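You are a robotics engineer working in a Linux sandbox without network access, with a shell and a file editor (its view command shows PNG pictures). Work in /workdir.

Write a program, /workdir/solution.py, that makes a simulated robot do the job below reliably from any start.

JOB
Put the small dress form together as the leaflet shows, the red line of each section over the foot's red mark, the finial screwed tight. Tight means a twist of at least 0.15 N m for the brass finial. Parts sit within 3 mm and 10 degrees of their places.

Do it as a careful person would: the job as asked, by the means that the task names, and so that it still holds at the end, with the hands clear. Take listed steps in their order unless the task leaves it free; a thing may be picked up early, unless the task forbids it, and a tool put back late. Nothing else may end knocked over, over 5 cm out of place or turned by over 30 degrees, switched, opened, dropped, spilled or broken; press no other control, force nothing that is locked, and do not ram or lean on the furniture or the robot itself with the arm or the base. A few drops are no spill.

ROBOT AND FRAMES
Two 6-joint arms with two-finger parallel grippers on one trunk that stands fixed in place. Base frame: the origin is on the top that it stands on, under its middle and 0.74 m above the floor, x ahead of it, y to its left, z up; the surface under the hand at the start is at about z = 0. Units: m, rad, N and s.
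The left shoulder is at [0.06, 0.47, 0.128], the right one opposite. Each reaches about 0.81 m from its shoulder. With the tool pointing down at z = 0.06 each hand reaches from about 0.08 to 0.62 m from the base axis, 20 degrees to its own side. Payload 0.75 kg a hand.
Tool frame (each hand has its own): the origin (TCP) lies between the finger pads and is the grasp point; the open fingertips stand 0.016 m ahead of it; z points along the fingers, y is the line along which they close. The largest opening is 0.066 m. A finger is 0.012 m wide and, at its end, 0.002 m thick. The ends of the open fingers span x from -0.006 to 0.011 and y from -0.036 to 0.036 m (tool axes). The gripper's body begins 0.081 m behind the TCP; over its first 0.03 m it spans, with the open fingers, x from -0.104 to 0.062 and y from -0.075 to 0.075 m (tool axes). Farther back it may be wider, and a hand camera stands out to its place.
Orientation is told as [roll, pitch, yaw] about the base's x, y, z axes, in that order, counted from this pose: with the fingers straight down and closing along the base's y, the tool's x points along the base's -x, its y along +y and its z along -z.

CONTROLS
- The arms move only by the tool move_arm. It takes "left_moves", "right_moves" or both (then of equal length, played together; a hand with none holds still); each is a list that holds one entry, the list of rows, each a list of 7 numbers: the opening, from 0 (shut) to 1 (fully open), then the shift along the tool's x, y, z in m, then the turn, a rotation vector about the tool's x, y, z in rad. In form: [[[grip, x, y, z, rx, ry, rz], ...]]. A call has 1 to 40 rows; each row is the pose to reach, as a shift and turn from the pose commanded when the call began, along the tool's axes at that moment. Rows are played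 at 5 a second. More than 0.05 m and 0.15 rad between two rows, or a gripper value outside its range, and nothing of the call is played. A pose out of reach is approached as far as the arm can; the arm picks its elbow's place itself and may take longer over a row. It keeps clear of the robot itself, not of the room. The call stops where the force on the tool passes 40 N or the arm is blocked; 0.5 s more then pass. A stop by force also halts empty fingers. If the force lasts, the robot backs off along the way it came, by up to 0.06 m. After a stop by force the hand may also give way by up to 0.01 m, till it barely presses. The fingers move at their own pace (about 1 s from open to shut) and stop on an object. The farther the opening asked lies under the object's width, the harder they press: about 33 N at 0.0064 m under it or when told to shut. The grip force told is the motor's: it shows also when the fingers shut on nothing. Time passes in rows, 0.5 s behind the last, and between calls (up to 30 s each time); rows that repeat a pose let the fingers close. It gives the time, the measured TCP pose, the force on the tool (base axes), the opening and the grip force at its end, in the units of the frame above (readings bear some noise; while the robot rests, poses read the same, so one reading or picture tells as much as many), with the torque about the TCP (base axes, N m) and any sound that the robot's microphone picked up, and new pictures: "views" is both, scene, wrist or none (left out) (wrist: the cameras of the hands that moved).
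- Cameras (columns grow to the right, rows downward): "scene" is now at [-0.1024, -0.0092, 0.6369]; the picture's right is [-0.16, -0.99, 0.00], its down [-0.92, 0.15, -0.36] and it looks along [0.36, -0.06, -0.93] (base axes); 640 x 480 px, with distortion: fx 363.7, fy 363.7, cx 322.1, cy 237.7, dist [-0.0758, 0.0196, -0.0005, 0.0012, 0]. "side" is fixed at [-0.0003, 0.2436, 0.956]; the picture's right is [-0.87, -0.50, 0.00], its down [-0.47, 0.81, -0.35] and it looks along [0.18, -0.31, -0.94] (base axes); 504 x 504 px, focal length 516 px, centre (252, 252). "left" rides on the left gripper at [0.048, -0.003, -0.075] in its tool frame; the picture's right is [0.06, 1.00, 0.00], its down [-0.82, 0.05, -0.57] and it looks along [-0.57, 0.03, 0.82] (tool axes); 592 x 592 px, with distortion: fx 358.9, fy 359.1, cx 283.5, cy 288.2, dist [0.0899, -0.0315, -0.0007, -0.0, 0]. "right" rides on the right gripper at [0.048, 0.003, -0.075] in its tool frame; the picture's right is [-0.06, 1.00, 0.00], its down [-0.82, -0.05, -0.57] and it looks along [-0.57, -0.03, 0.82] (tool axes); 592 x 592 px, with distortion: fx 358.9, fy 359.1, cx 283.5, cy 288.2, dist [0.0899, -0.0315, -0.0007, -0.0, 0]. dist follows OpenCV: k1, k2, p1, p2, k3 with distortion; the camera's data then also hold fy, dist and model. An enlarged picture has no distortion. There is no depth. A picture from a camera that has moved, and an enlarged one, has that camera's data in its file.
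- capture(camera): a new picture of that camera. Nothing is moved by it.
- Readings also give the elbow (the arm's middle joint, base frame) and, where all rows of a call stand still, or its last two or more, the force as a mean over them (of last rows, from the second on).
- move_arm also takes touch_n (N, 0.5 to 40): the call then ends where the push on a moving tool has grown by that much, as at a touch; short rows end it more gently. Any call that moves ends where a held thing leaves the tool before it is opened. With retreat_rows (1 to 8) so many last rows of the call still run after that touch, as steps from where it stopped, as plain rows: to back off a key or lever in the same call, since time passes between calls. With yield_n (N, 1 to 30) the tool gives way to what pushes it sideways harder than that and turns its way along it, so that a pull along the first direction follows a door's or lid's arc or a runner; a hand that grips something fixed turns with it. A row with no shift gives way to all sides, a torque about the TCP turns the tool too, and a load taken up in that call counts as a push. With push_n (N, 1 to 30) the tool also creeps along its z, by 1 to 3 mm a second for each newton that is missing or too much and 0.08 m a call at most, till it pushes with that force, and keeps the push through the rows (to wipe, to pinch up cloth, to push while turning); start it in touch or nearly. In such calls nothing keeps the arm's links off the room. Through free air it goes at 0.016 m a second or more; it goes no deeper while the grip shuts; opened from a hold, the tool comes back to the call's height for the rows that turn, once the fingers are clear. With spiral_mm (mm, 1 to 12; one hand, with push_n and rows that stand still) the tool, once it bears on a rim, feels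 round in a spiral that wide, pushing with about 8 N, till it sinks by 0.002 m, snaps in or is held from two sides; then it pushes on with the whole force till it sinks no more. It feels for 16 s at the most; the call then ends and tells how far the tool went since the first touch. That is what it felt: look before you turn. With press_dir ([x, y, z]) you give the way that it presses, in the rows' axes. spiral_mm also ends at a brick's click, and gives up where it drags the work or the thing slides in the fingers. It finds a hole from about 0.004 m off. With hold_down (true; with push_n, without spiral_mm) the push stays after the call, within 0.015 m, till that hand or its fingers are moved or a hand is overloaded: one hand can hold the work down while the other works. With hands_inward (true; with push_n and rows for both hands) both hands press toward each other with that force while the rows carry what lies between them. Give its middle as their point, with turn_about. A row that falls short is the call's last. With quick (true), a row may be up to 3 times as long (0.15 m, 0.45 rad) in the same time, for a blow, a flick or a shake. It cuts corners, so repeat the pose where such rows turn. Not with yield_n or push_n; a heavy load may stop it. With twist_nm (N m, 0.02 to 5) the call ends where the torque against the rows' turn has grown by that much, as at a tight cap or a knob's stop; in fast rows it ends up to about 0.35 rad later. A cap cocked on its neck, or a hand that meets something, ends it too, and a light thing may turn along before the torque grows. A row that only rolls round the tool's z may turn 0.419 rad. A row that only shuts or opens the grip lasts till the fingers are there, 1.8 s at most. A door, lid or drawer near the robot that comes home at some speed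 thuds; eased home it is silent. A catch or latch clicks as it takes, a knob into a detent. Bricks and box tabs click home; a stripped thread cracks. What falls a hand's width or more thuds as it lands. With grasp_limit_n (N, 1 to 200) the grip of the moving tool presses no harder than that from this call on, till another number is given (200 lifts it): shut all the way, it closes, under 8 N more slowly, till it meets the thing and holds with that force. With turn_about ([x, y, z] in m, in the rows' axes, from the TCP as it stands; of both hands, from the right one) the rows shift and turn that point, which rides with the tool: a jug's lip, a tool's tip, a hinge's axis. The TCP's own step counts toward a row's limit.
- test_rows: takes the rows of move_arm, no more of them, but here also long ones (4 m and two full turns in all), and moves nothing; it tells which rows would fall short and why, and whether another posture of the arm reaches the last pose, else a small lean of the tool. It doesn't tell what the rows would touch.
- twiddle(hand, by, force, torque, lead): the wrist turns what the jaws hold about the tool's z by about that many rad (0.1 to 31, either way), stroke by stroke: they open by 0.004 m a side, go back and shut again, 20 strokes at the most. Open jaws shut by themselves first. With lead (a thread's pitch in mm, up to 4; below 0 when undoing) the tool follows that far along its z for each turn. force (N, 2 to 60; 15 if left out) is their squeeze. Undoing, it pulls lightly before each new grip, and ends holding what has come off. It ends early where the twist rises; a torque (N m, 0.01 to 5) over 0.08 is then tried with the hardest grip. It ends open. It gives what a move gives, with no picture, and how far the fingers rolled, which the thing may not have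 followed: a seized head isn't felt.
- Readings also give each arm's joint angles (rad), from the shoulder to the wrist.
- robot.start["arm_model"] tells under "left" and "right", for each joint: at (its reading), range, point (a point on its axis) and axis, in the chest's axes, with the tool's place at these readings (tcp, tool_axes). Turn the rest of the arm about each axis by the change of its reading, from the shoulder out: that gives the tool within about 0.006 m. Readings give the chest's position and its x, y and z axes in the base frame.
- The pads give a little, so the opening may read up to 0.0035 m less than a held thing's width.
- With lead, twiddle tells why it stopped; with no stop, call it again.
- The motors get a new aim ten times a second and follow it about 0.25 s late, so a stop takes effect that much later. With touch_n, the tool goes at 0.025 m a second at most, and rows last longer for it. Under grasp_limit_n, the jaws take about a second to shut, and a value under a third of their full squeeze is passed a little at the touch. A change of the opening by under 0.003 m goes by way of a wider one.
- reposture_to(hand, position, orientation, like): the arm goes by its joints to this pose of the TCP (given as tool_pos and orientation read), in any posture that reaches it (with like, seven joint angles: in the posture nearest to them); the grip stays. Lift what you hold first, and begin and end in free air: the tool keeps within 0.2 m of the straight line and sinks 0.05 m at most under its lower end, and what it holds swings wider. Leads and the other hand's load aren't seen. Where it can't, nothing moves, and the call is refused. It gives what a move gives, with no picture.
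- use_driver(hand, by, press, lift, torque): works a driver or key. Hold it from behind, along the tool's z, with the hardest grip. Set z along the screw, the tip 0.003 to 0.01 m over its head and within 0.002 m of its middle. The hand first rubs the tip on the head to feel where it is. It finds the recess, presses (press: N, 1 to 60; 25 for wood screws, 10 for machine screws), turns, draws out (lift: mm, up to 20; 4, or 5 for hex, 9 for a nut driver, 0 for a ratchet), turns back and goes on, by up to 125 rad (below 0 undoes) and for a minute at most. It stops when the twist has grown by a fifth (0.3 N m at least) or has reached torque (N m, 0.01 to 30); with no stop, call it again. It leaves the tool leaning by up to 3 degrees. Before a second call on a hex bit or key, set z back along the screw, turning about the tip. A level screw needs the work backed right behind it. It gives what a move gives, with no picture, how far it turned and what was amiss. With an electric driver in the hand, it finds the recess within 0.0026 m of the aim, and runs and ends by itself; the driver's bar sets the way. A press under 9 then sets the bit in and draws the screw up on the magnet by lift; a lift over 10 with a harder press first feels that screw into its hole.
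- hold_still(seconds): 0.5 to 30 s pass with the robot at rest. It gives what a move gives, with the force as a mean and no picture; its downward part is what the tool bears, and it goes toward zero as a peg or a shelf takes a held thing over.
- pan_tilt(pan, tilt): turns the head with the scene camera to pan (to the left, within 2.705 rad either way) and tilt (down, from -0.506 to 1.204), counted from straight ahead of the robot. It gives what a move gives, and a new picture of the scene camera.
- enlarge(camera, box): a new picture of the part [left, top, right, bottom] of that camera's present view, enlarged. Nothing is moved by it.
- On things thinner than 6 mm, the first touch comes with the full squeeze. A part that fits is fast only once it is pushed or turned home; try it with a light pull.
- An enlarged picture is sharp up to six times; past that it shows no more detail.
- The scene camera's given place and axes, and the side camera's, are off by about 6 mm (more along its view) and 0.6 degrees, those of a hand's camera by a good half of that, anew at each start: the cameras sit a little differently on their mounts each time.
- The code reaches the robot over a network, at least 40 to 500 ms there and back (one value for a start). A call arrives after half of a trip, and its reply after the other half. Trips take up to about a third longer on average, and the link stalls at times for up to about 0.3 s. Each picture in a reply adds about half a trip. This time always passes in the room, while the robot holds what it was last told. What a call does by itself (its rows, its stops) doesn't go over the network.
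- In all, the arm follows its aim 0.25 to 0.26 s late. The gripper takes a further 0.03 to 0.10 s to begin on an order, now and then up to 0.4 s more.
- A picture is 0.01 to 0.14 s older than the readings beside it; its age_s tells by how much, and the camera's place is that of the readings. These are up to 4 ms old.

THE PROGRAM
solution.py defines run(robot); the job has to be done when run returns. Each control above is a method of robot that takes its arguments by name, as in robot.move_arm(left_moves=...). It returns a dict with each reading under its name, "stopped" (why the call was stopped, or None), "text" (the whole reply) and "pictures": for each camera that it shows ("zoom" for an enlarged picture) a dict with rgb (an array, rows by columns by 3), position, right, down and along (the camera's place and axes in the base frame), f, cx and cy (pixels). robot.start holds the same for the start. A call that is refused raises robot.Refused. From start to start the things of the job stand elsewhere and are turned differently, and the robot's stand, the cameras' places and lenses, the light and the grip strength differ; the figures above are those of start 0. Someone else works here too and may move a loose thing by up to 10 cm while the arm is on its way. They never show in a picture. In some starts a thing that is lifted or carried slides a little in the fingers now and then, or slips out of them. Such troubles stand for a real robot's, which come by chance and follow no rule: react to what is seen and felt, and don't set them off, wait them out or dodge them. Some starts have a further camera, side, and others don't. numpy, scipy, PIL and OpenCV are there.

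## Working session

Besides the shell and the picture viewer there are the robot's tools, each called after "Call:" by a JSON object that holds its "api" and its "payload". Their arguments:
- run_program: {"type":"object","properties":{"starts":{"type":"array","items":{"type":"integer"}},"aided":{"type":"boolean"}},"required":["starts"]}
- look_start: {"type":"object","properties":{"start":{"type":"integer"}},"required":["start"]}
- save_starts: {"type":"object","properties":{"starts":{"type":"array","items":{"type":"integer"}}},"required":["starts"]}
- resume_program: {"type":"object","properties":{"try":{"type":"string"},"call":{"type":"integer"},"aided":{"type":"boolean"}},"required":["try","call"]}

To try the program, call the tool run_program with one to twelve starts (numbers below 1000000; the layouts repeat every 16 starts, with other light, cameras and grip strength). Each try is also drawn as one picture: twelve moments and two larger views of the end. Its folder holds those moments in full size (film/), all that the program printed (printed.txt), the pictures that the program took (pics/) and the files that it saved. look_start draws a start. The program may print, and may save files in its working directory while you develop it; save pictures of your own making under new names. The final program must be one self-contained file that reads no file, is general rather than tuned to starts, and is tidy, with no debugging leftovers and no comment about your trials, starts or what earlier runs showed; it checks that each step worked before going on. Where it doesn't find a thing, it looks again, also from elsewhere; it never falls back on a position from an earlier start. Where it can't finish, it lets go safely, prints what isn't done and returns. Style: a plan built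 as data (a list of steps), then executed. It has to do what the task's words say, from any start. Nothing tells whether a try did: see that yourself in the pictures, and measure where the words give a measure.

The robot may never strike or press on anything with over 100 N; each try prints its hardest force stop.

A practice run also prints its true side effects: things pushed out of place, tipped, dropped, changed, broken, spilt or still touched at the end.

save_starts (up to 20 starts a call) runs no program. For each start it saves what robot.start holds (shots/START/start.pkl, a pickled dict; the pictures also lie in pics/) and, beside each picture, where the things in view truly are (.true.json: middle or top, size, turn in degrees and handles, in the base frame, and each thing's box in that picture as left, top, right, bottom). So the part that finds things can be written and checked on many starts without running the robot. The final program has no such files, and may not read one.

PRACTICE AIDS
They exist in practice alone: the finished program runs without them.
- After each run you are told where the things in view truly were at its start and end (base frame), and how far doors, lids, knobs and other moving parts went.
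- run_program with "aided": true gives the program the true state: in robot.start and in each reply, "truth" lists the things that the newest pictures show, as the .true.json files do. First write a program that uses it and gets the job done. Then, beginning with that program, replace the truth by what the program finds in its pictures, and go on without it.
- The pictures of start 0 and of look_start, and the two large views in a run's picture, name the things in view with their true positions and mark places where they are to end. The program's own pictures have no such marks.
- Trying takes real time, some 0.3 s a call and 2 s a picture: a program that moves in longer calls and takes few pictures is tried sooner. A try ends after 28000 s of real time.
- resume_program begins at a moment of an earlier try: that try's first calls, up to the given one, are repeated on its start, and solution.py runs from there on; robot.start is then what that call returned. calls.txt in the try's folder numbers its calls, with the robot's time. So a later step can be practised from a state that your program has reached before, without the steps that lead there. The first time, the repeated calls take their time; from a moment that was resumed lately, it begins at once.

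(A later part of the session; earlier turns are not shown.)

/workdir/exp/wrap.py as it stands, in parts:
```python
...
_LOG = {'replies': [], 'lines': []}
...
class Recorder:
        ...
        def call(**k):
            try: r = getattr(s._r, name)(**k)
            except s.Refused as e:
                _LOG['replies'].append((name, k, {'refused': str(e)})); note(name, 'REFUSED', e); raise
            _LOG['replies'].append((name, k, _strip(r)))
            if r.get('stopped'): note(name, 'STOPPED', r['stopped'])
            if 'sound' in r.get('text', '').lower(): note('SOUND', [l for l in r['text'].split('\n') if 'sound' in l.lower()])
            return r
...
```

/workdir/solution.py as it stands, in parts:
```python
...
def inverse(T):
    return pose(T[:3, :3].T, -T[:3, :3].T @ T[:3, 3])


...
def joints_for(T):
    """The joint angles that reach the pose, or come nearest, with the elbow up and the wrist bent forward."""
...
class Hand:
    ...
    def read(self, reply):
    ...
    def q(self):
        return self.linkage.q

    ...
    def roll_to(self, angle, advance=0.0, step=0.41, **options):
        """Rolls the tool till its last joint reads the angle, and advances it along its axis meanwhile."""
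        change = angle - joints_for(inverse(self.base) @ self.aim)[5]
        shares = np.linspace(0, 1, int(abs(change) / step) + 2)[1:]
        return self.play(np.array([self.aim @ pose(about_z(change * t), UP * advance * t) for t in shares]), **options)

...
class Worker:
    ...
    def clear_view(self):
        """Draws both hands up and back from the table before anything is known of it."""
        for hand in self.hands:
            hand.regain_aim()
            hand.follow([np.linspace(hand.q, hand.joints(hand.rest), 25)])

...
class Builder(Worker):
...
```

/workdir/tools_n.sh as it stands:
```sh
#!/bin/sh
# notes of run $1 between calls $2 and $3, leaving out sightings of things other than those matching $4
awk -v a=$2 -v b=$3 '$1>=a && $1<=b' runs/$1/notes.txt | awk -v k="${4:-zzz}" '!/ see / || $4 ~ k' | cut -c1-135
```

```bash
cd /workdir && ./tools_n.sh 016_start41 266 375 finial | grep -v "move\|grip" | head -90; cat tmp/snap34.log
```

```text
268    see scene finial True 0.91 n73 d0.3 (0.0 -0.0 -0.0)(-0.1 0.0 0.1)
268 SCREW_ON finial 1079s
268 CHECK_TABLE 1079s
270    see scene finial True 0.75 n41 d0.3 (0.0 -0.0 -0.0)(-0.0 -0.1 -0.0)
270 FETCH finial 1083s
270  choose NONE
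270 MAKE_ROOM finial 1102s
270 PUSH finial  1102s
270 CHOOSE_PUSH finial  1102s
270   push right (193.5 -59.5 20.6) (-0.7 0.0 -0.7) (-15.0 0.0 0.0)
273    see hand finial True 0.83 n91 d0.6 (-0.3 -0.3 0.5)(-0.1 0.0 0.1)
278    see hand finial True 0.68 n34 d5.0 (10.3 7.8 0.1)(0.0 0.1 10.1)
281    see scene finial False 0.33 n111 d0.9 first 0.05 (-12.7 5.0 0.0)(0.4 -0.2 -6.8)
281 CHECK_TABLE 1155s
289    cand finial 0.89
290   find finial True (144 -51 21) tilt 140
290  choose finial right angle 110 (-4.2 7.3 13.4) (145 -120 18)
290 PICK  finial  1188s
290 APPROACH  finial 1188s
293    see hand finial True 0.85 n93 d2.4 (2.2 -0.9 -5.2)(-7.1 -2.7 9.3)
293 TROUBLE there is no room to take the finial
293 RECOVER 1203s
294 SCREW_ON finial 1210s
294 CHECK_TABLE 1210s
296    see scene finial True 0.85 n34 d0.7 (-0.2 -0.0 -0.4)(0.4 0.7 -1.3)
296 FETCH finial 1213s
296  choose NONE
296 MAKE_ROOM finial 1228s
296 PUSH finial  1228s
296 CHOOSE_PUSH finial  1228s
296   push right (178.1 -56.9 20.6) (-0.7 0.1 -0.7) (-14.8 2.6 0.0)
299    see hand finial True 0.70 n73 d0.7 (0.3 -0.0 -0.1)(-1.4 -1.2 1.5)
306    see hand finial True 0.75 n68 d5.0 (-1.8 -0.1 0.2)(-0.2 -0.4 -4.0)
309    see scene finial True 0.93 n113 d0.8 (-0.3 0.3 0.1)(-0.1 0.3 1.0)
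309    see scene finial True 0.93 n113 d0.5 (-0.1 0.1 0.2)(-0.2 0.1 0.5)
309 CHECK_TABLE 1296s
311    see scene finial True 0.84 n33 d0.4 (-0.1 -0.1 -0.1)(0.1 0.2 -0.4)
311  choose NONE
311 MAKE_ROOM finial 1311s
311 PUSH finial  1311s
311 CHOOSE_PUSH finial  1311s
311   push right (160.5 -59.9 21.0) (-0.7 0.2 -0.7) (-14.1 5.1 0.0)
314    see hand finial True 0.78 n72 d0.6 (-0.0 -0.4 -0.3)(-2.0 -0.6 2.4)
319    see hand finial True 0.77 n81 d5.0 (-0.0 -0.0 -0.1)(-1.6 -0.6 10.1)
322    see scene finial True 0.92 n109 d0.8 (-0.2 0.4 0.1)(0.1 0.2 0.5)
322    see scene finial True 0.91 n109 d0.4 (-0.1 0.1 0.1)(-0.1 0.0 0.3)
322 CHECK_TABLE 1363s
324    see scene finial True 0.79 n34 d0.4 (-0.0 -0.1 -0.0)(-0.0 0.1 -0.2)
324  choose NONE
324 MAKE_ROOM finial 1375s
324 PUSH finial  1375s
324 CHOOSE_PUSH finial  1375s
324   push right (136.3 -68.5 21.0) (-0.5 0.5 -0.7) (-9.6 11.5 0.0)
327    see hand finial True 0.89 n88 d0.6 (0.2 -0.3 -0.4)(0.2 -0.1 -0.2)
333    see hand finial False 0.33 n33 d5.0 (12.0 3.4 -0.1)(-0.1 0.1 0.2)
336    see scene finial False 0.43 n113 d5.0 first 0.28 (12.3 3.3 -0.5)(5.9 4.1 -37.6)
336 CHECK_TABLE 1430s
344    cand finial 0.89
345   find finial True (115 -26 18) tilt 139
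345  choose finial right angle 110 (0.0 8.5 13.4) (145 -120 18)
345 PICK  finial  1458s
345 APPROACH  finial 1458s
348    see hand finial True 0.81 n97 d2.4 (0.8 -0.2 -3.3)(-2.3 2.9 3.4)
356    see hand finial True 0.79 n77 d2.0 first 0.78 (0.5 -0.1 0.2)(0.3 -0.2 0.2)
356 SET_DOWN right  1492s
358    see hand finial True 0.88 n74 d1.1 (-0.1 -0.0 0.0)(-0.0 0.2 0.0)
360 LET_GO right 1507s
363    see hand finial True 0.88 n98 d1.8 (-0.4 -3.8 -0.4)(1.1 -1.0 -4.5)
364 CHECK_TABLE 1520s
366    see scene finial True 0.53 n34 d0.8 (-0.2 -0.0 -0.0)(0.1 -0.0 -0.3)
366  choose finial right angle 30 (0.0 2.0 20.1) (320 0 0)
366 PICK  finial  1532s
366 APPROACH  finial 1532s
369    see hand finial True 0.86 n88 d0.9 (0.3 -0.2 0.6)(-0.1 0.1 -0.2)
Trying to slide on the neck piece: the neck doesn't go on.
Trying to screw the finial on: the left hand was stopped in row 5 (left hand): the held thing left the tool; the commanded pose is now the measured one.
415 LET_GO left 123s
416   grip left 66.0 -> 66.0
417   move left 1 to (215 62 335) err (-1.0 1.1 1.6)(-0.3 0.1 0.0) F (-2 4 -4)
417 TROUBLE the left hand has no free way
417 TROUBLE the left hand has no free way
417 TROUBLE the left hand has no free way
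417 SCREW_ON finial 131s
417 CHECK_TABLE 131s
```

```bash
cd /workdir && ./tools_n.sh 016_start42 296 412 'finial|plate' | grep -v "front" | awk '!(/ see /&&/plate/&&$1>335)' | head -150
```

```text
296    see hand plate True 0.87 n157 d0.7 (-0.1 -0.1 0.4)(-0.0 0.0 -0.0)
297   move left 1 to (251 94 20) err (0.3 0.9 -0.4)(-0.0 0.1 -0.1) F (-2 1 -0)
298   move left 1 to (251 92 21) err (0.5 -1.0 1.2)(-0.1 -0.2 -0.1) F (2 -2 0)
299   move left 1 to (252 94 19) err (1.3 1.2 -0.8)(-0.1 -0.1 0.4) F (-0 1 -0)
300   move left 1 to (250 94 20) err (-1.4 1.1 -0.2)(0.2 0.2 -0.1) F (-0 1 1)
301   grip left 0.0 -> 30.4
302   move left 1 to (249 93 57) err (-0.3 -0.1 -2.6)(0.2 0.3 -0.1) F (1 -0 -1)
303    see hand plate True 0.96 n163 d2.1 (-1.1 0.8 -0.2)(-0.4 1.2 -0.3)
303 SLIDE_ON left plate 1281s
303 BRING_OVER left plate  1281s
304 move_arm STOPPED stopped in row 17 (left hand): the held thing left the tool; the commanded pose is now the measured one
304 TROUBLE the left hand was stopped in row 17 (left hand): the held thing left the tool; the commanded pose is now the measured one
304 RECOVER 1287s
304 LET_GO left 1287s
305   grip left 66.0 -> 66.0
306   move left 1 to (291 52 267) err (1.1 0.9 -5.8)(0.6 0.4 -0.2) F (-2 4 -4)
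307   move left 1 to (333 468 276) err (3.3 -1.9 -2.4)(0.6 0.1 -0.3) F (1 -0 0)
308 FIT plate 1299s
308 CHECK_TABLE 1299s
310    see scene finial True 0.82 n37 d0.4 (0.0 -0.0 -0.0)(0.0 -0.0 0.0)
316    cand plate 0.84
317    see scene plate True 0.80 n193 d4.4 first 0.79 (0.1 0.0 -0.1)(-0.0 0.0 0.1)
317   find plate True (279 66 6) tilt 0
317 FETCH plate 1320s
317  choose plate left angle 45 (-0.9 -3.4 19.4) direct
317 PICK  plate  1322s
317 APPROACH  plate 1322s
318   grip left 49.9 -> 50.1
319   move left 1 to (315 90 59) err (0.5 -0.2 0.7)(-0.2 -0.4 0.2) F (-2 2 -0)
320    see hand plate True 0.93 n135 d0.8 (-0.3 -0.3 0.3)(-0.1 0.0 0.2)
321   move left 1 to (282 68 19) err (-1.3 -0.1 -0.6)(0.1 0.0 -0.1) F (-3 1 0)
322   move left 1 to (284 68 20) err (0.5 -0.1 0.8)(-0.2 -0.1 -0.3) F (-1 1 -0)
323   move left 1 to (282 69 19) err (-0.8 1.1 -0.4)(0.0 0.1 -0.1) F (-2 2 1)
324   move left 1 to (284 68 19) err (0.6 -0.3 -0.0)(0.0 -0.0 -0.0) F (-2 2 0)
325   grip left 0.0 -> 30.4
326   move left 1 to (284 67 55) err (0.1 -0.4 -4.7)(0.4 0.3 0.2) F (2 -2 -0)
327    see hand plate True 0.95 n146 d2.1 (-0.2 -1.0 0.3)(-0.4 -0.1 -0.3)
327 SLIDE_ON left plate 1354s
327 BRING_OVER left plate  1354s
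328   move left 3 to (258 -39 323) err (0.0 0.3 1.0)(-0.2 -0.0 -0.0) F (0 1 -1)
328 LINE_UP left plate 1367s
329    see hand plate True 0.88 n139 d1.2 (0.0 -0.0 -0.0)(-0.2 0.0 -0.3)
331   move left 1 to (257 -40 307) err (-0.4 -0.9 -3.6)(0.2 0.1 0.1) F (0 -2 1)
332   move left 1 to (257 -38 311) err (-1.0 0.3 -0.1)(0.2 0.1 -0.2) F (-1 2 -2)
332 LINE_UP left plate 1376s
333    see hand plate True 0.89 n140 d1.2 (-0.0 0.0 0.0)(-0.1 0.0 -0.2)
334   move left 1 to (259 -39 306) err (1.1 -0.4 -0.5)(0.1 -0.2 -0.1) F (2 -2 2)
335   move left 1 to (258 -39 307) err (0.4 0.1 -0.5)(-0.1 -0.2 -0.1) F (0 -2 1)
336   move left 1 to (258 -39 284) err (0.7 -0.2 0.7)(-0.1 0.1 0.2) F (-0 -1 -1)
336 LINE_UP left plate 1390s
337   height plate (0.7 -1.0 0.5)(0.0 0.1 0.9)
337 LET_GO left pole 1392s
338   grip left 66.0 -> 66.0
339   move left 1 to (244 -3 325) err (1.2 -0.4 1.7)(-0.0 0.0 0.2) F (-0 -1 -0)
339 CHECK_SEAT left plate 1397s
341   move left 1 to (330 471 280) err (-0.2 1.3 1.8)(-0.3 -0.3 -0.0) F (0 0 0)
342   height plate (0.2 0.2 0.0)(-0.3 0.1 0.2)
342 BRING_WITHIN_REACH finial 1407s
342 CHECK_TABLE 1407s
344    see scene finial True 0.76 n37 d0.4 (0.0 -0.0 -0.0)(0.0 -0.0 0.1)
344 PUSH foot  1410s
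344 CHOOSE_PUSH foot  1410s
344   push left (297.9 22.1 15.8) (-0.4 -0.6 -0.7) (-15.0 -26.0 0.0)
345   grip left 0.0 -> 0.0
346   move left 1 to (318 55 55) err (0.4 -0.4 0.6)(0.1 -0.2 -0.2) F (-1 1 1)
348   move left 1 to (297 22 17) err (0.1 -0.7 1.1)(-0.1 -0.1 -0.2) F (-0 0 0)
349   move left 1 to (297 22 16) err (0.3 -0.6 0.5)(-0.1 -0.0 0.3) F (-0 0 -0)
350   move left 1 to (289 -2 16) err (11.0 7.9 -0.1)(0.3 -0.3 1.2) F (4 10 2)
351   move left 1 to (285 -10 14) err (11.9 9.3 -2.0)(0.6 -0.5 1.2) F (4 7 -6)
352   move left 1 to (300 20 38) err (-1.1 0.2 -4.0)(0.2 0.3 -0.3) F (2 -2 -0)
354   move left 1 to (329 469 277) err (-1.3 -0.7 -0.6)(-0.1 -0.3 -0.0) F (-1 0 1)
355   grip left 66.0 -> 66.0
356 SCREW_ON finial 1457s
356 CHECK_TABLE 1457s
358    see scene finial True 0.85 n37 d0.4 (0.0 -0.0 -0.0)(0.0 -0.0 0.0)
358 FETCH finial 1460s
358  choose finial right angle 0 (0.0 0.0 20.5) direct
358 PICK  finial  1462s
358 APPROACH  finial 1462s
359   grip right 44.7 -> 44.9
360   move right 1 to (65 -236 81) err (-0.6 0.9 -2.4)(-0.5 0.0 0.1) F (0 2 -1)
361    see hand finial True 0.86 n71 d0.5 (0.1 0.4 -0.0)(0.0 0.0 0.2)
362   move right 1 to (65 -237 83) err (-0.7 0.3 -0.1)(0.1 -0.0 -0.0) F (1 1 -1)
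363   move right 1 to (67 -236 30) err (0.8 0.9 1.5)(0.4 0.0 0.0) F (1 -0 -0)
364   move right 1 to (65 -238 28) err (-0.6 -0.4 -0.5)(0.0 -0.0 0.0) F (-0 0 -2)
365   grip right 0.0 -> 24.1
366   move right 1 to (64 -235 69) err (-1.5 2.2 0.9)(0.1 0.0 -0.0) F (-1 0 -1)
367    see hand finial True 0.73 n68 d1.9 first 0.72 (-0.8 -0.4 3.6)(-0.2 0.1 -0.1)
367 START_THREAD right finial 1485s
367 BRING_OVER right finial 1485s
368   move right 2 to (245 -71 315) err (-0.5 0.3 3.6)(0.4 -0.0 0.1) F (-2 -3 -4)
368 LINE_UP right finial 1495s
369 TROUBLE the finial has slipped out
369 RECOVER 1497s
369 LET_GO right 1497s
370   grip right 66.0 -> 66.0
371   move right 1 to (223 -114 323) err (-0.2 1.2 -0.2)(0.2 -0.1 0.0) F (-1 -1 -2)
372   move right 1 to (327 -469 276) err (-2.8 0.9 -1.7)(0.2 -0.0 0.2) F (0 1 0)
372 SCREW_ON finial 1506s
372 FIND_ON_BASE finial 1506s
373 CHECK_TABLE 1508s
381    cand finial 0.62
382   find finial False (244 -71 313) tilt 0
382 SEARCH finial 1523s
383   move right 1 to (171 -210 89) err (0.2 0.8 2.1)(0.2 -0.3 -0.1) F (1 2 1)
384    cand finial 0.00
384   find finial False (244 -71 313) tilt 0
385   move right 1 to (330 -470 276) err (-0.6 0.6 -2.1)(0.2 0.4 0.3) F (-0 -0 -0)
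386   move left 1 to (188 78 89) err (0.1 0.1 0.8)(-0.2 -0.1 0.2) F (-0 1 -1)
387    cand finial 0.29
387   find finial False (245 -71 313) tilt 0
388   move left 1 to (332 469 279) err (1.7 -0.6 1.4)(-0.0 -0.4 -0.2) F (1 -0 -0)
389   move left 1 to (271 90 147) err (-0.2 0.4 0.1)(0.0 -0.1 -0.1) F (-1 0 -0)
390    cand finial 0.09
390   find finial False (245 -71 313) tilt 0
391   move left 1 to (330 469 278) err (-0.4 -1.2 0.0)(-0.0 -0.1 -0.0) F (-0 0 -1)
392   move right 1 to (349 -158 87) err (-0.8 -0.4 0.1)(0.1 -0.0 -0.1) F (-0 0 0)
393    cand finial 0.00
393   find finial False (245 -71 313) tilt 0
394   move right 1 to (329 -470 278) err (-1.4 -0.3 0.7)(0.1 -0.1 -0.2) F (1 0 -1)
395   move right 1 to (242 -312 146) err (-0.2 -0.4 -0.0)(0.0 -0.1 -0.1) F (1 -1 -1)
396    cand finial 0.31
396   find finial False (245 -71 313) tilt 0
397   move right 1 to (330 -469 278) err (-0.0 1.2 -0.2)(0.2 0.2 0.3) F (0 0 0)
398   move left 1 to (46 108 145) err (0.1 1.0 -2.1)(0.3 -0.0 -0.0) F (0 0 -0)
399    cand finial 0.00
399   find finial False (245 -71 313) tilt 0
400   move left 1 to (330 470 279) err (-0.2 0.0 1.3)(0.1 -0.2 0.0) F (-0 0 0)
401   move right 2 to (46 -105 147) err (1.8 1.4 1.1)(0.0 0.2 -0.1) F (0 0 0)
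402    cand finial 0.00
402   find finial False (245 -71 313) tilt 0
403   move right 2 to (329 -469 276) err (-1.1 1.1 -2.0)(0.0 0.2 0.4) F (-0 0 0)
404   move right 1 to (46 -356 147) err (-1.0 1.2 1.1)(0.5 -0.1 -0.2) F (0 2 1)
405    cand finial 0.00
405   find finial False (245 -71 313) tilt 0
406   move right 1 to (330 -471 276) err (-0.5 -0.6 -2.5)(-0.0 0.3 0.2) F (0 -0 -1)
407   move left 1 to (244 314 148) err (0.4 0.9 0.6)(-0.2 0.0 -0.0) F (-0 0 -2)
408    cand finial 0.00
408   find finial False (245 -71 313) tilt 0
409   move left 1 to (332 470 277) err (2.0 0.2 -1.4)(0.1 0.4 -0.1) F (1 0 2)
410   move left 1 to (46 286 181) err (0.0 1.3 2.8)(-0.7 -0.0 0.1) F (0 2 -0)
411    cand finial 0.00
411   find finial False (245 -71 313) tilt 0
412   move left 1 to (334 470 273) err (4.3 -0.3 -4.5)(0.1 1.0 0.0) F (0 0 -1)
412 TROUBLE the finial isn't found
412 RECOVER 1654s
412 SCREW_ON finial 1654s
412 FIND_ON_BASE finial 1654s
```

```bash
cd /workdir && cat > exp/x_free.py <<'E'

def _run(robot):
    b = Builder(robot); b.clear_view()
    for hand in b.hands:
        hand.roll_to(-1.0)
        for k in range(8):
            hand.roll_to(hand.linkage.read[5] + 0.2, 0, 0.08)
            row = [_LOG['replies'][-1][2][hand.side + '_torque'][2]]; q = [hand.linkage.read[5]]
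            for _ in range(3):
                row.append(b.cell.call('hold_still', seconds=0.5)[hand.side + '_torque'][2]); q.append(hand.linkage.read[5])
            print(hand.side, row, np.round((np.array(q) - joints_for(inverse(hand.base) @ hand.aim)[5]) * 1000, 1))
E
export LC_ALL=C; cat src/*.py exp/wrap.py exp/x_free.py > solution.py; python -m py_compile solution.py
```

```text
(no output)
```

Call:
{"api": "run_program", "payload": {"starts": [33,34], "aided": true}}

```text
start 33: the program ran to its end; ended at 84 s after 70 calls; force stops 0; side effects: none; picture: runs/017_start33/film.png
truly, at the start (base frame, m): iron foot middle [0.19, -0.076, 0.02], turned -91.0 degrees; square pole middle [0.17, -0.336, 0.028], turned 94.0 degrees; wooden column middle [0.328, -0.132, 0.018], turned 52.0 degrees; hip section middle [0.345, 0.112, 0.031], turned -9.0 degrees; waist section middle [0.154, 0.091, 0.029], turned -9.0 degrees; bust section middle [0.074, 0.333, 0.036], turned -153.0 degrees; neck piece middle [0.11, -0.255, 0.018], turned 14.0 degrees; neck plate middle [0.24, 0.051, 0.005], turned -119.0 degrees; brass finial middle [0.074, -0.076, 0.015], turned 180.0 degrees; pink scarf middle [0.395, 0.408, 0.018], its own corners [[0.434, 0.383, 0.001], [0.495, 0.49, 0.001], [0.3, 0.501, 0.001], [0.266, 0.341, 0.001]], 37% lying open; yellow t-shirt middle [0.372, -0.544, 0.009], its own corners (two of the hem, then the upper outer ends) [[0.438, -0.423, 0.002], [0.431, -0.425, 0.016], [0.509, -0.525, 0.009], [0.518, -0.535, 0.01]], the middle of its top edge [0.276, -0.447, 0.023], 32% lying open; dress form leaflet middle [0.528, -0.174, 0.133], turned -110.0 degrees; pole board middle [0.167, -0.276, 0.011], turned -86.0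 degrees; section board middle [0.203, 0.171, 0.004], turned -97.0 degrees
truly, at the end (base frame, m): iron foot middle [0.19, -0.076, 0.02], turned -91.0 degrees; square pole middle [0.17, -0.336, 0.028], turned 94.0 degrees; wooden column middle [0.328, -0.132, 0.018], turned 52.0 degrees; hip section middle [0.345, 0.112, 0.031], turned -9.0 degrees; waist section middle [0.154, 0.091, 0.029], turned -9.0 degrees; bust section middle [0.074, 0.333, 0.036], turned -153.0 degrees; neck piece middle [0.11, -0.255, 0.018], turned 14.0 degrees; neck plate middle [0.24, 0.051, 0.005], turned -119.0 degrees; brass finial middle [0.074, -0.076, 0.015], turned 180.0 degrees; pink scarf middle [0.395, 0.408, 0.018], its own corners [[0.434, 0.383, 0.001], [0.495, 0.49, 0.001], [0.3, 0.501, 0.001], [0.266, 0.341, 0.001]], 37% lying open; yellow t-shirt middle [0.372, -0.544, 0.009], its own corners (two of the hem, then the upper outer ends) [[0.438, -0.423, 0.002], [0.431, -0.425, 0.016], [0.509, -0.525, 0.009], [0.518, -0.535, 0.01]], the middle of its top edge [0.276, -0.447, 0.023], 32% lying open; pole board middle [0.167, -0.276, 0.011], turned -86.0 degrees; dress form leaflet middle [0.528, -0.174, 0.133], turned -110.0 degrees; section board middle [0.203, 0.171, 0.004], turned -97.0 degrees
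left [0.02, -0.01, -0.02, -0.01] [-7.8 -6.  -6.4 -6.4]
left [-0.01, 0.01, 0.03, 0.01] [-2.4 -0.7 -0.4 -2.4]
left [0.05, 0.0, 0.02, 0.0] [-8.8 -8.5 -8.5 -8.8]
left [0.01, 0.01, 0.0, 0.0] [-8.1 -8.5 -8.5 -8.7]
left [0.03, 0.0, 0.01, 0.02] [-10.  -10.4 -10.4 -10.4]
left [-0.03, 0.03, -0.03, -0.03] [-1.9 -1.9 -1.9 -2.5]
left [0.0, 0.02, 0.0, -0.01] [-5.7 -1.4 -1.4 -1.6]
left [0.0, 0.02, 0.03, 0.01] [-6.8 -4.8 -5.2 -5.2]
right [0.0, -0.03, 0.01, 0.0] [-4. -2. -2. -2.]
right [0.0, -0.01, -0.01, 0.04] [-9.3 -8.3 -8.7 -8.7]
right [-0.02, -0.01, -0.01, -0.03] [-11.6 -11.6  -9.8 -10.2]
right [0.01, -0.02, 0.0, 0.0] [-5.1 -6.6 -6.6 -4.6]
right [0.01, 0.02, -0.02, 0.04] [-7.7 -7.7 -8.1 -8.1]
right [-0.01, 0.0, 0.0, 0.0] [-6.5 -6.5 -6.5 -6.5]
right [-0.02, 0.02, 0.04, 0.0] [-10.7  -9.7  -9.7 -10.3]
right [-0.05, -0.02, -0.01, -0.01] [-12.9 -12.9 -12.9 -12.9]
calls 70 real 93s cpu 2s troubles 0

start 34: the program ran to its end; ended at 100 s after 70 calls; force stops 0; side effects: none; picture: runs/017_start34/film.png
truly, at the start (base frame, m): iron foot middle [0.238, 0.032, 0.02], turned -28.0 degrees; square pole middle [0.178, -0.317, 0.028], turned 88.0 degrees; wooden column middle [0.207, -0.088, 0.018], turned -7.0 degrees; hip section middle [0.331, 0.232, 0.03], turned 49.0 degrees; waist section middle [-0.008, 0.312, 0.021], turned 91.0 degrees; bust section middle [0.004, 0.183, 0.036], turned 42.0 degrees; neck piece middle [0.287, -0.262, 0.018], turned 73.0 degrees; neck plate middle [0.183, 0.366, 0.005], turned 12.0 degrees; brass finial middle [0.089, -0.091, 0.015], turned 106.0 degrees; dress form leaflet middle [0.527, -0.133, 0.133], turned -99.0 degrees; pole board middle [0.182, -0.257, 0.011], turned -92.0 degrees; section board middle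 [0.172, 0.226, 0.004], turned -89.0 degrees; pink scarf middle [0.395, 0.458, 0.018], its own corners [[0.434, 0.433, 0.001], [0.495, 0.54, 0.001], [0.3, 0.551, 0.001], [0.266, 0.391, 0.001]], 37% lying open; yellow t-shirt middle [0.372, -0.494, 0.009], its own corners (two of the hem, then the upper outer ends) [[0.438, -0.373, 0.002], [0.431, -0.375, 0.016], [0.509, -0.475, 0.009], [0.518, -0.485, 0.01]], the middle of its top edge [0.276, -0.397, 0.023], 32% lying open
truly, at the end (base frame, m): iron foot middle [0.238, 0.032, 0.02], turned -28.0 degrees; square pole middle [0.178, -0.317, 0.028], turned 88.0 degrees; wooden column middle [0.207, -0.088, 0.018], turned -7.0 degrees; hip section middle [0.331, 0.232, 0.03], turned 49.0 degrees; waist section middle [-0.008, 0.312, 0.021], turned 91.0 degrees; bust section middle [0.004, 0.183, 0.036], turned 42.0 degrees; neck piece middle [0.287, -0.262, 0.018], turned 73.0 degrees; neck plate middle [0.183, 0.366, 0.005], turned 12.0 degrees; brass finial middle [0.089, -0.091, 0.015], turned 106.0 degrees; pink scarf middle [0.395, 0.458, 0.018], its own corners [[0.434, 0.433, 0.001], [0.495, 0.54, 0.001], [0.3, 0.551, 0.001], [0.266, 0.391, 0.001]], 37% lying open; yellow t-shirt middle [0.372, -0.494, 0.009], its own corners (two of the hem, then the upper outer ends) [[0.438, -0.373, 0.002], [0.431, -0.375, 0.016], [0.509, -0.475, 0.009], [0.518, -0.485, 0.01]], the middle of its top edge [0.276, -0.397, 0.023], 32% lying open; pole board middle [0.182, -0.257, 0.011], turned -92.0 degrees; section board middle [0.172, 0.226, 0.004], turned -89.0 degrees; dress form leaflet middle [0.527, -0.133, 0.133], turned -99.0 degrees
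left [0.02, 0.05, 0.04, 0.0] [-5.9 -5.9 -6.2 -6.2]
left [0.01, 0.04, 0.02, -0.01] [-6.6 -6.6 -5.9 -5.9]
left [0.01, 0.02, -0.02, 0.0] [-7.5 -7.5 -7.5 -7.5]
left [0.03, -0.01, 0.0, 0.01] [-6.5 -5.9 -5.9 -5.9]
left [0.0, 0.01, 0.0, 0.01] [-0.8 -0.5 -0.5 -0.5]
left [0.01, 0.0, -0.04, 0.01] [-7.8 -3.8 -3.8 -3.8]
left [0.02, 0.03, 0.05, -0.01] [-4.8 -4.3 -4.3 -4.3]
left [0.0, 0.04, -0.01, -0.04] [-2.6 -0.9 -1.5 -0.9]
right [0.02, 0.0, -0.01, 0.01] [-5.  -2.  -2.5 -2.5]
right [0.03, -0.01, -0.02, 0.02] [-5.5 -2.2 -2.2 -2.2]
right [0.04, -0.01, 0.05, 0.01] [-4.4 -4.4 -4.  -4.5]
right [0.02, 0.02, 0.01, 0.04] [-4.9 -1.7 -1.7 -1.7]
right [0.03, 0.01, 0.04, 0.01] [-6.8 -6.8 -6.8 -5.3]
right [0.02, -0.01, 0.01, 0.02] [-3.8 -3.8 -3.8 -3.6]
right [0.05, 0.01, 0.02, 0.02] [-4.7 -2.7 -4.1 -4.1]
right [0.03, -0.01, 0.01, 0.06] [0.9 0.9 0.9 0.1]
calls 70 real 111s cpu 2s troubles 0
```

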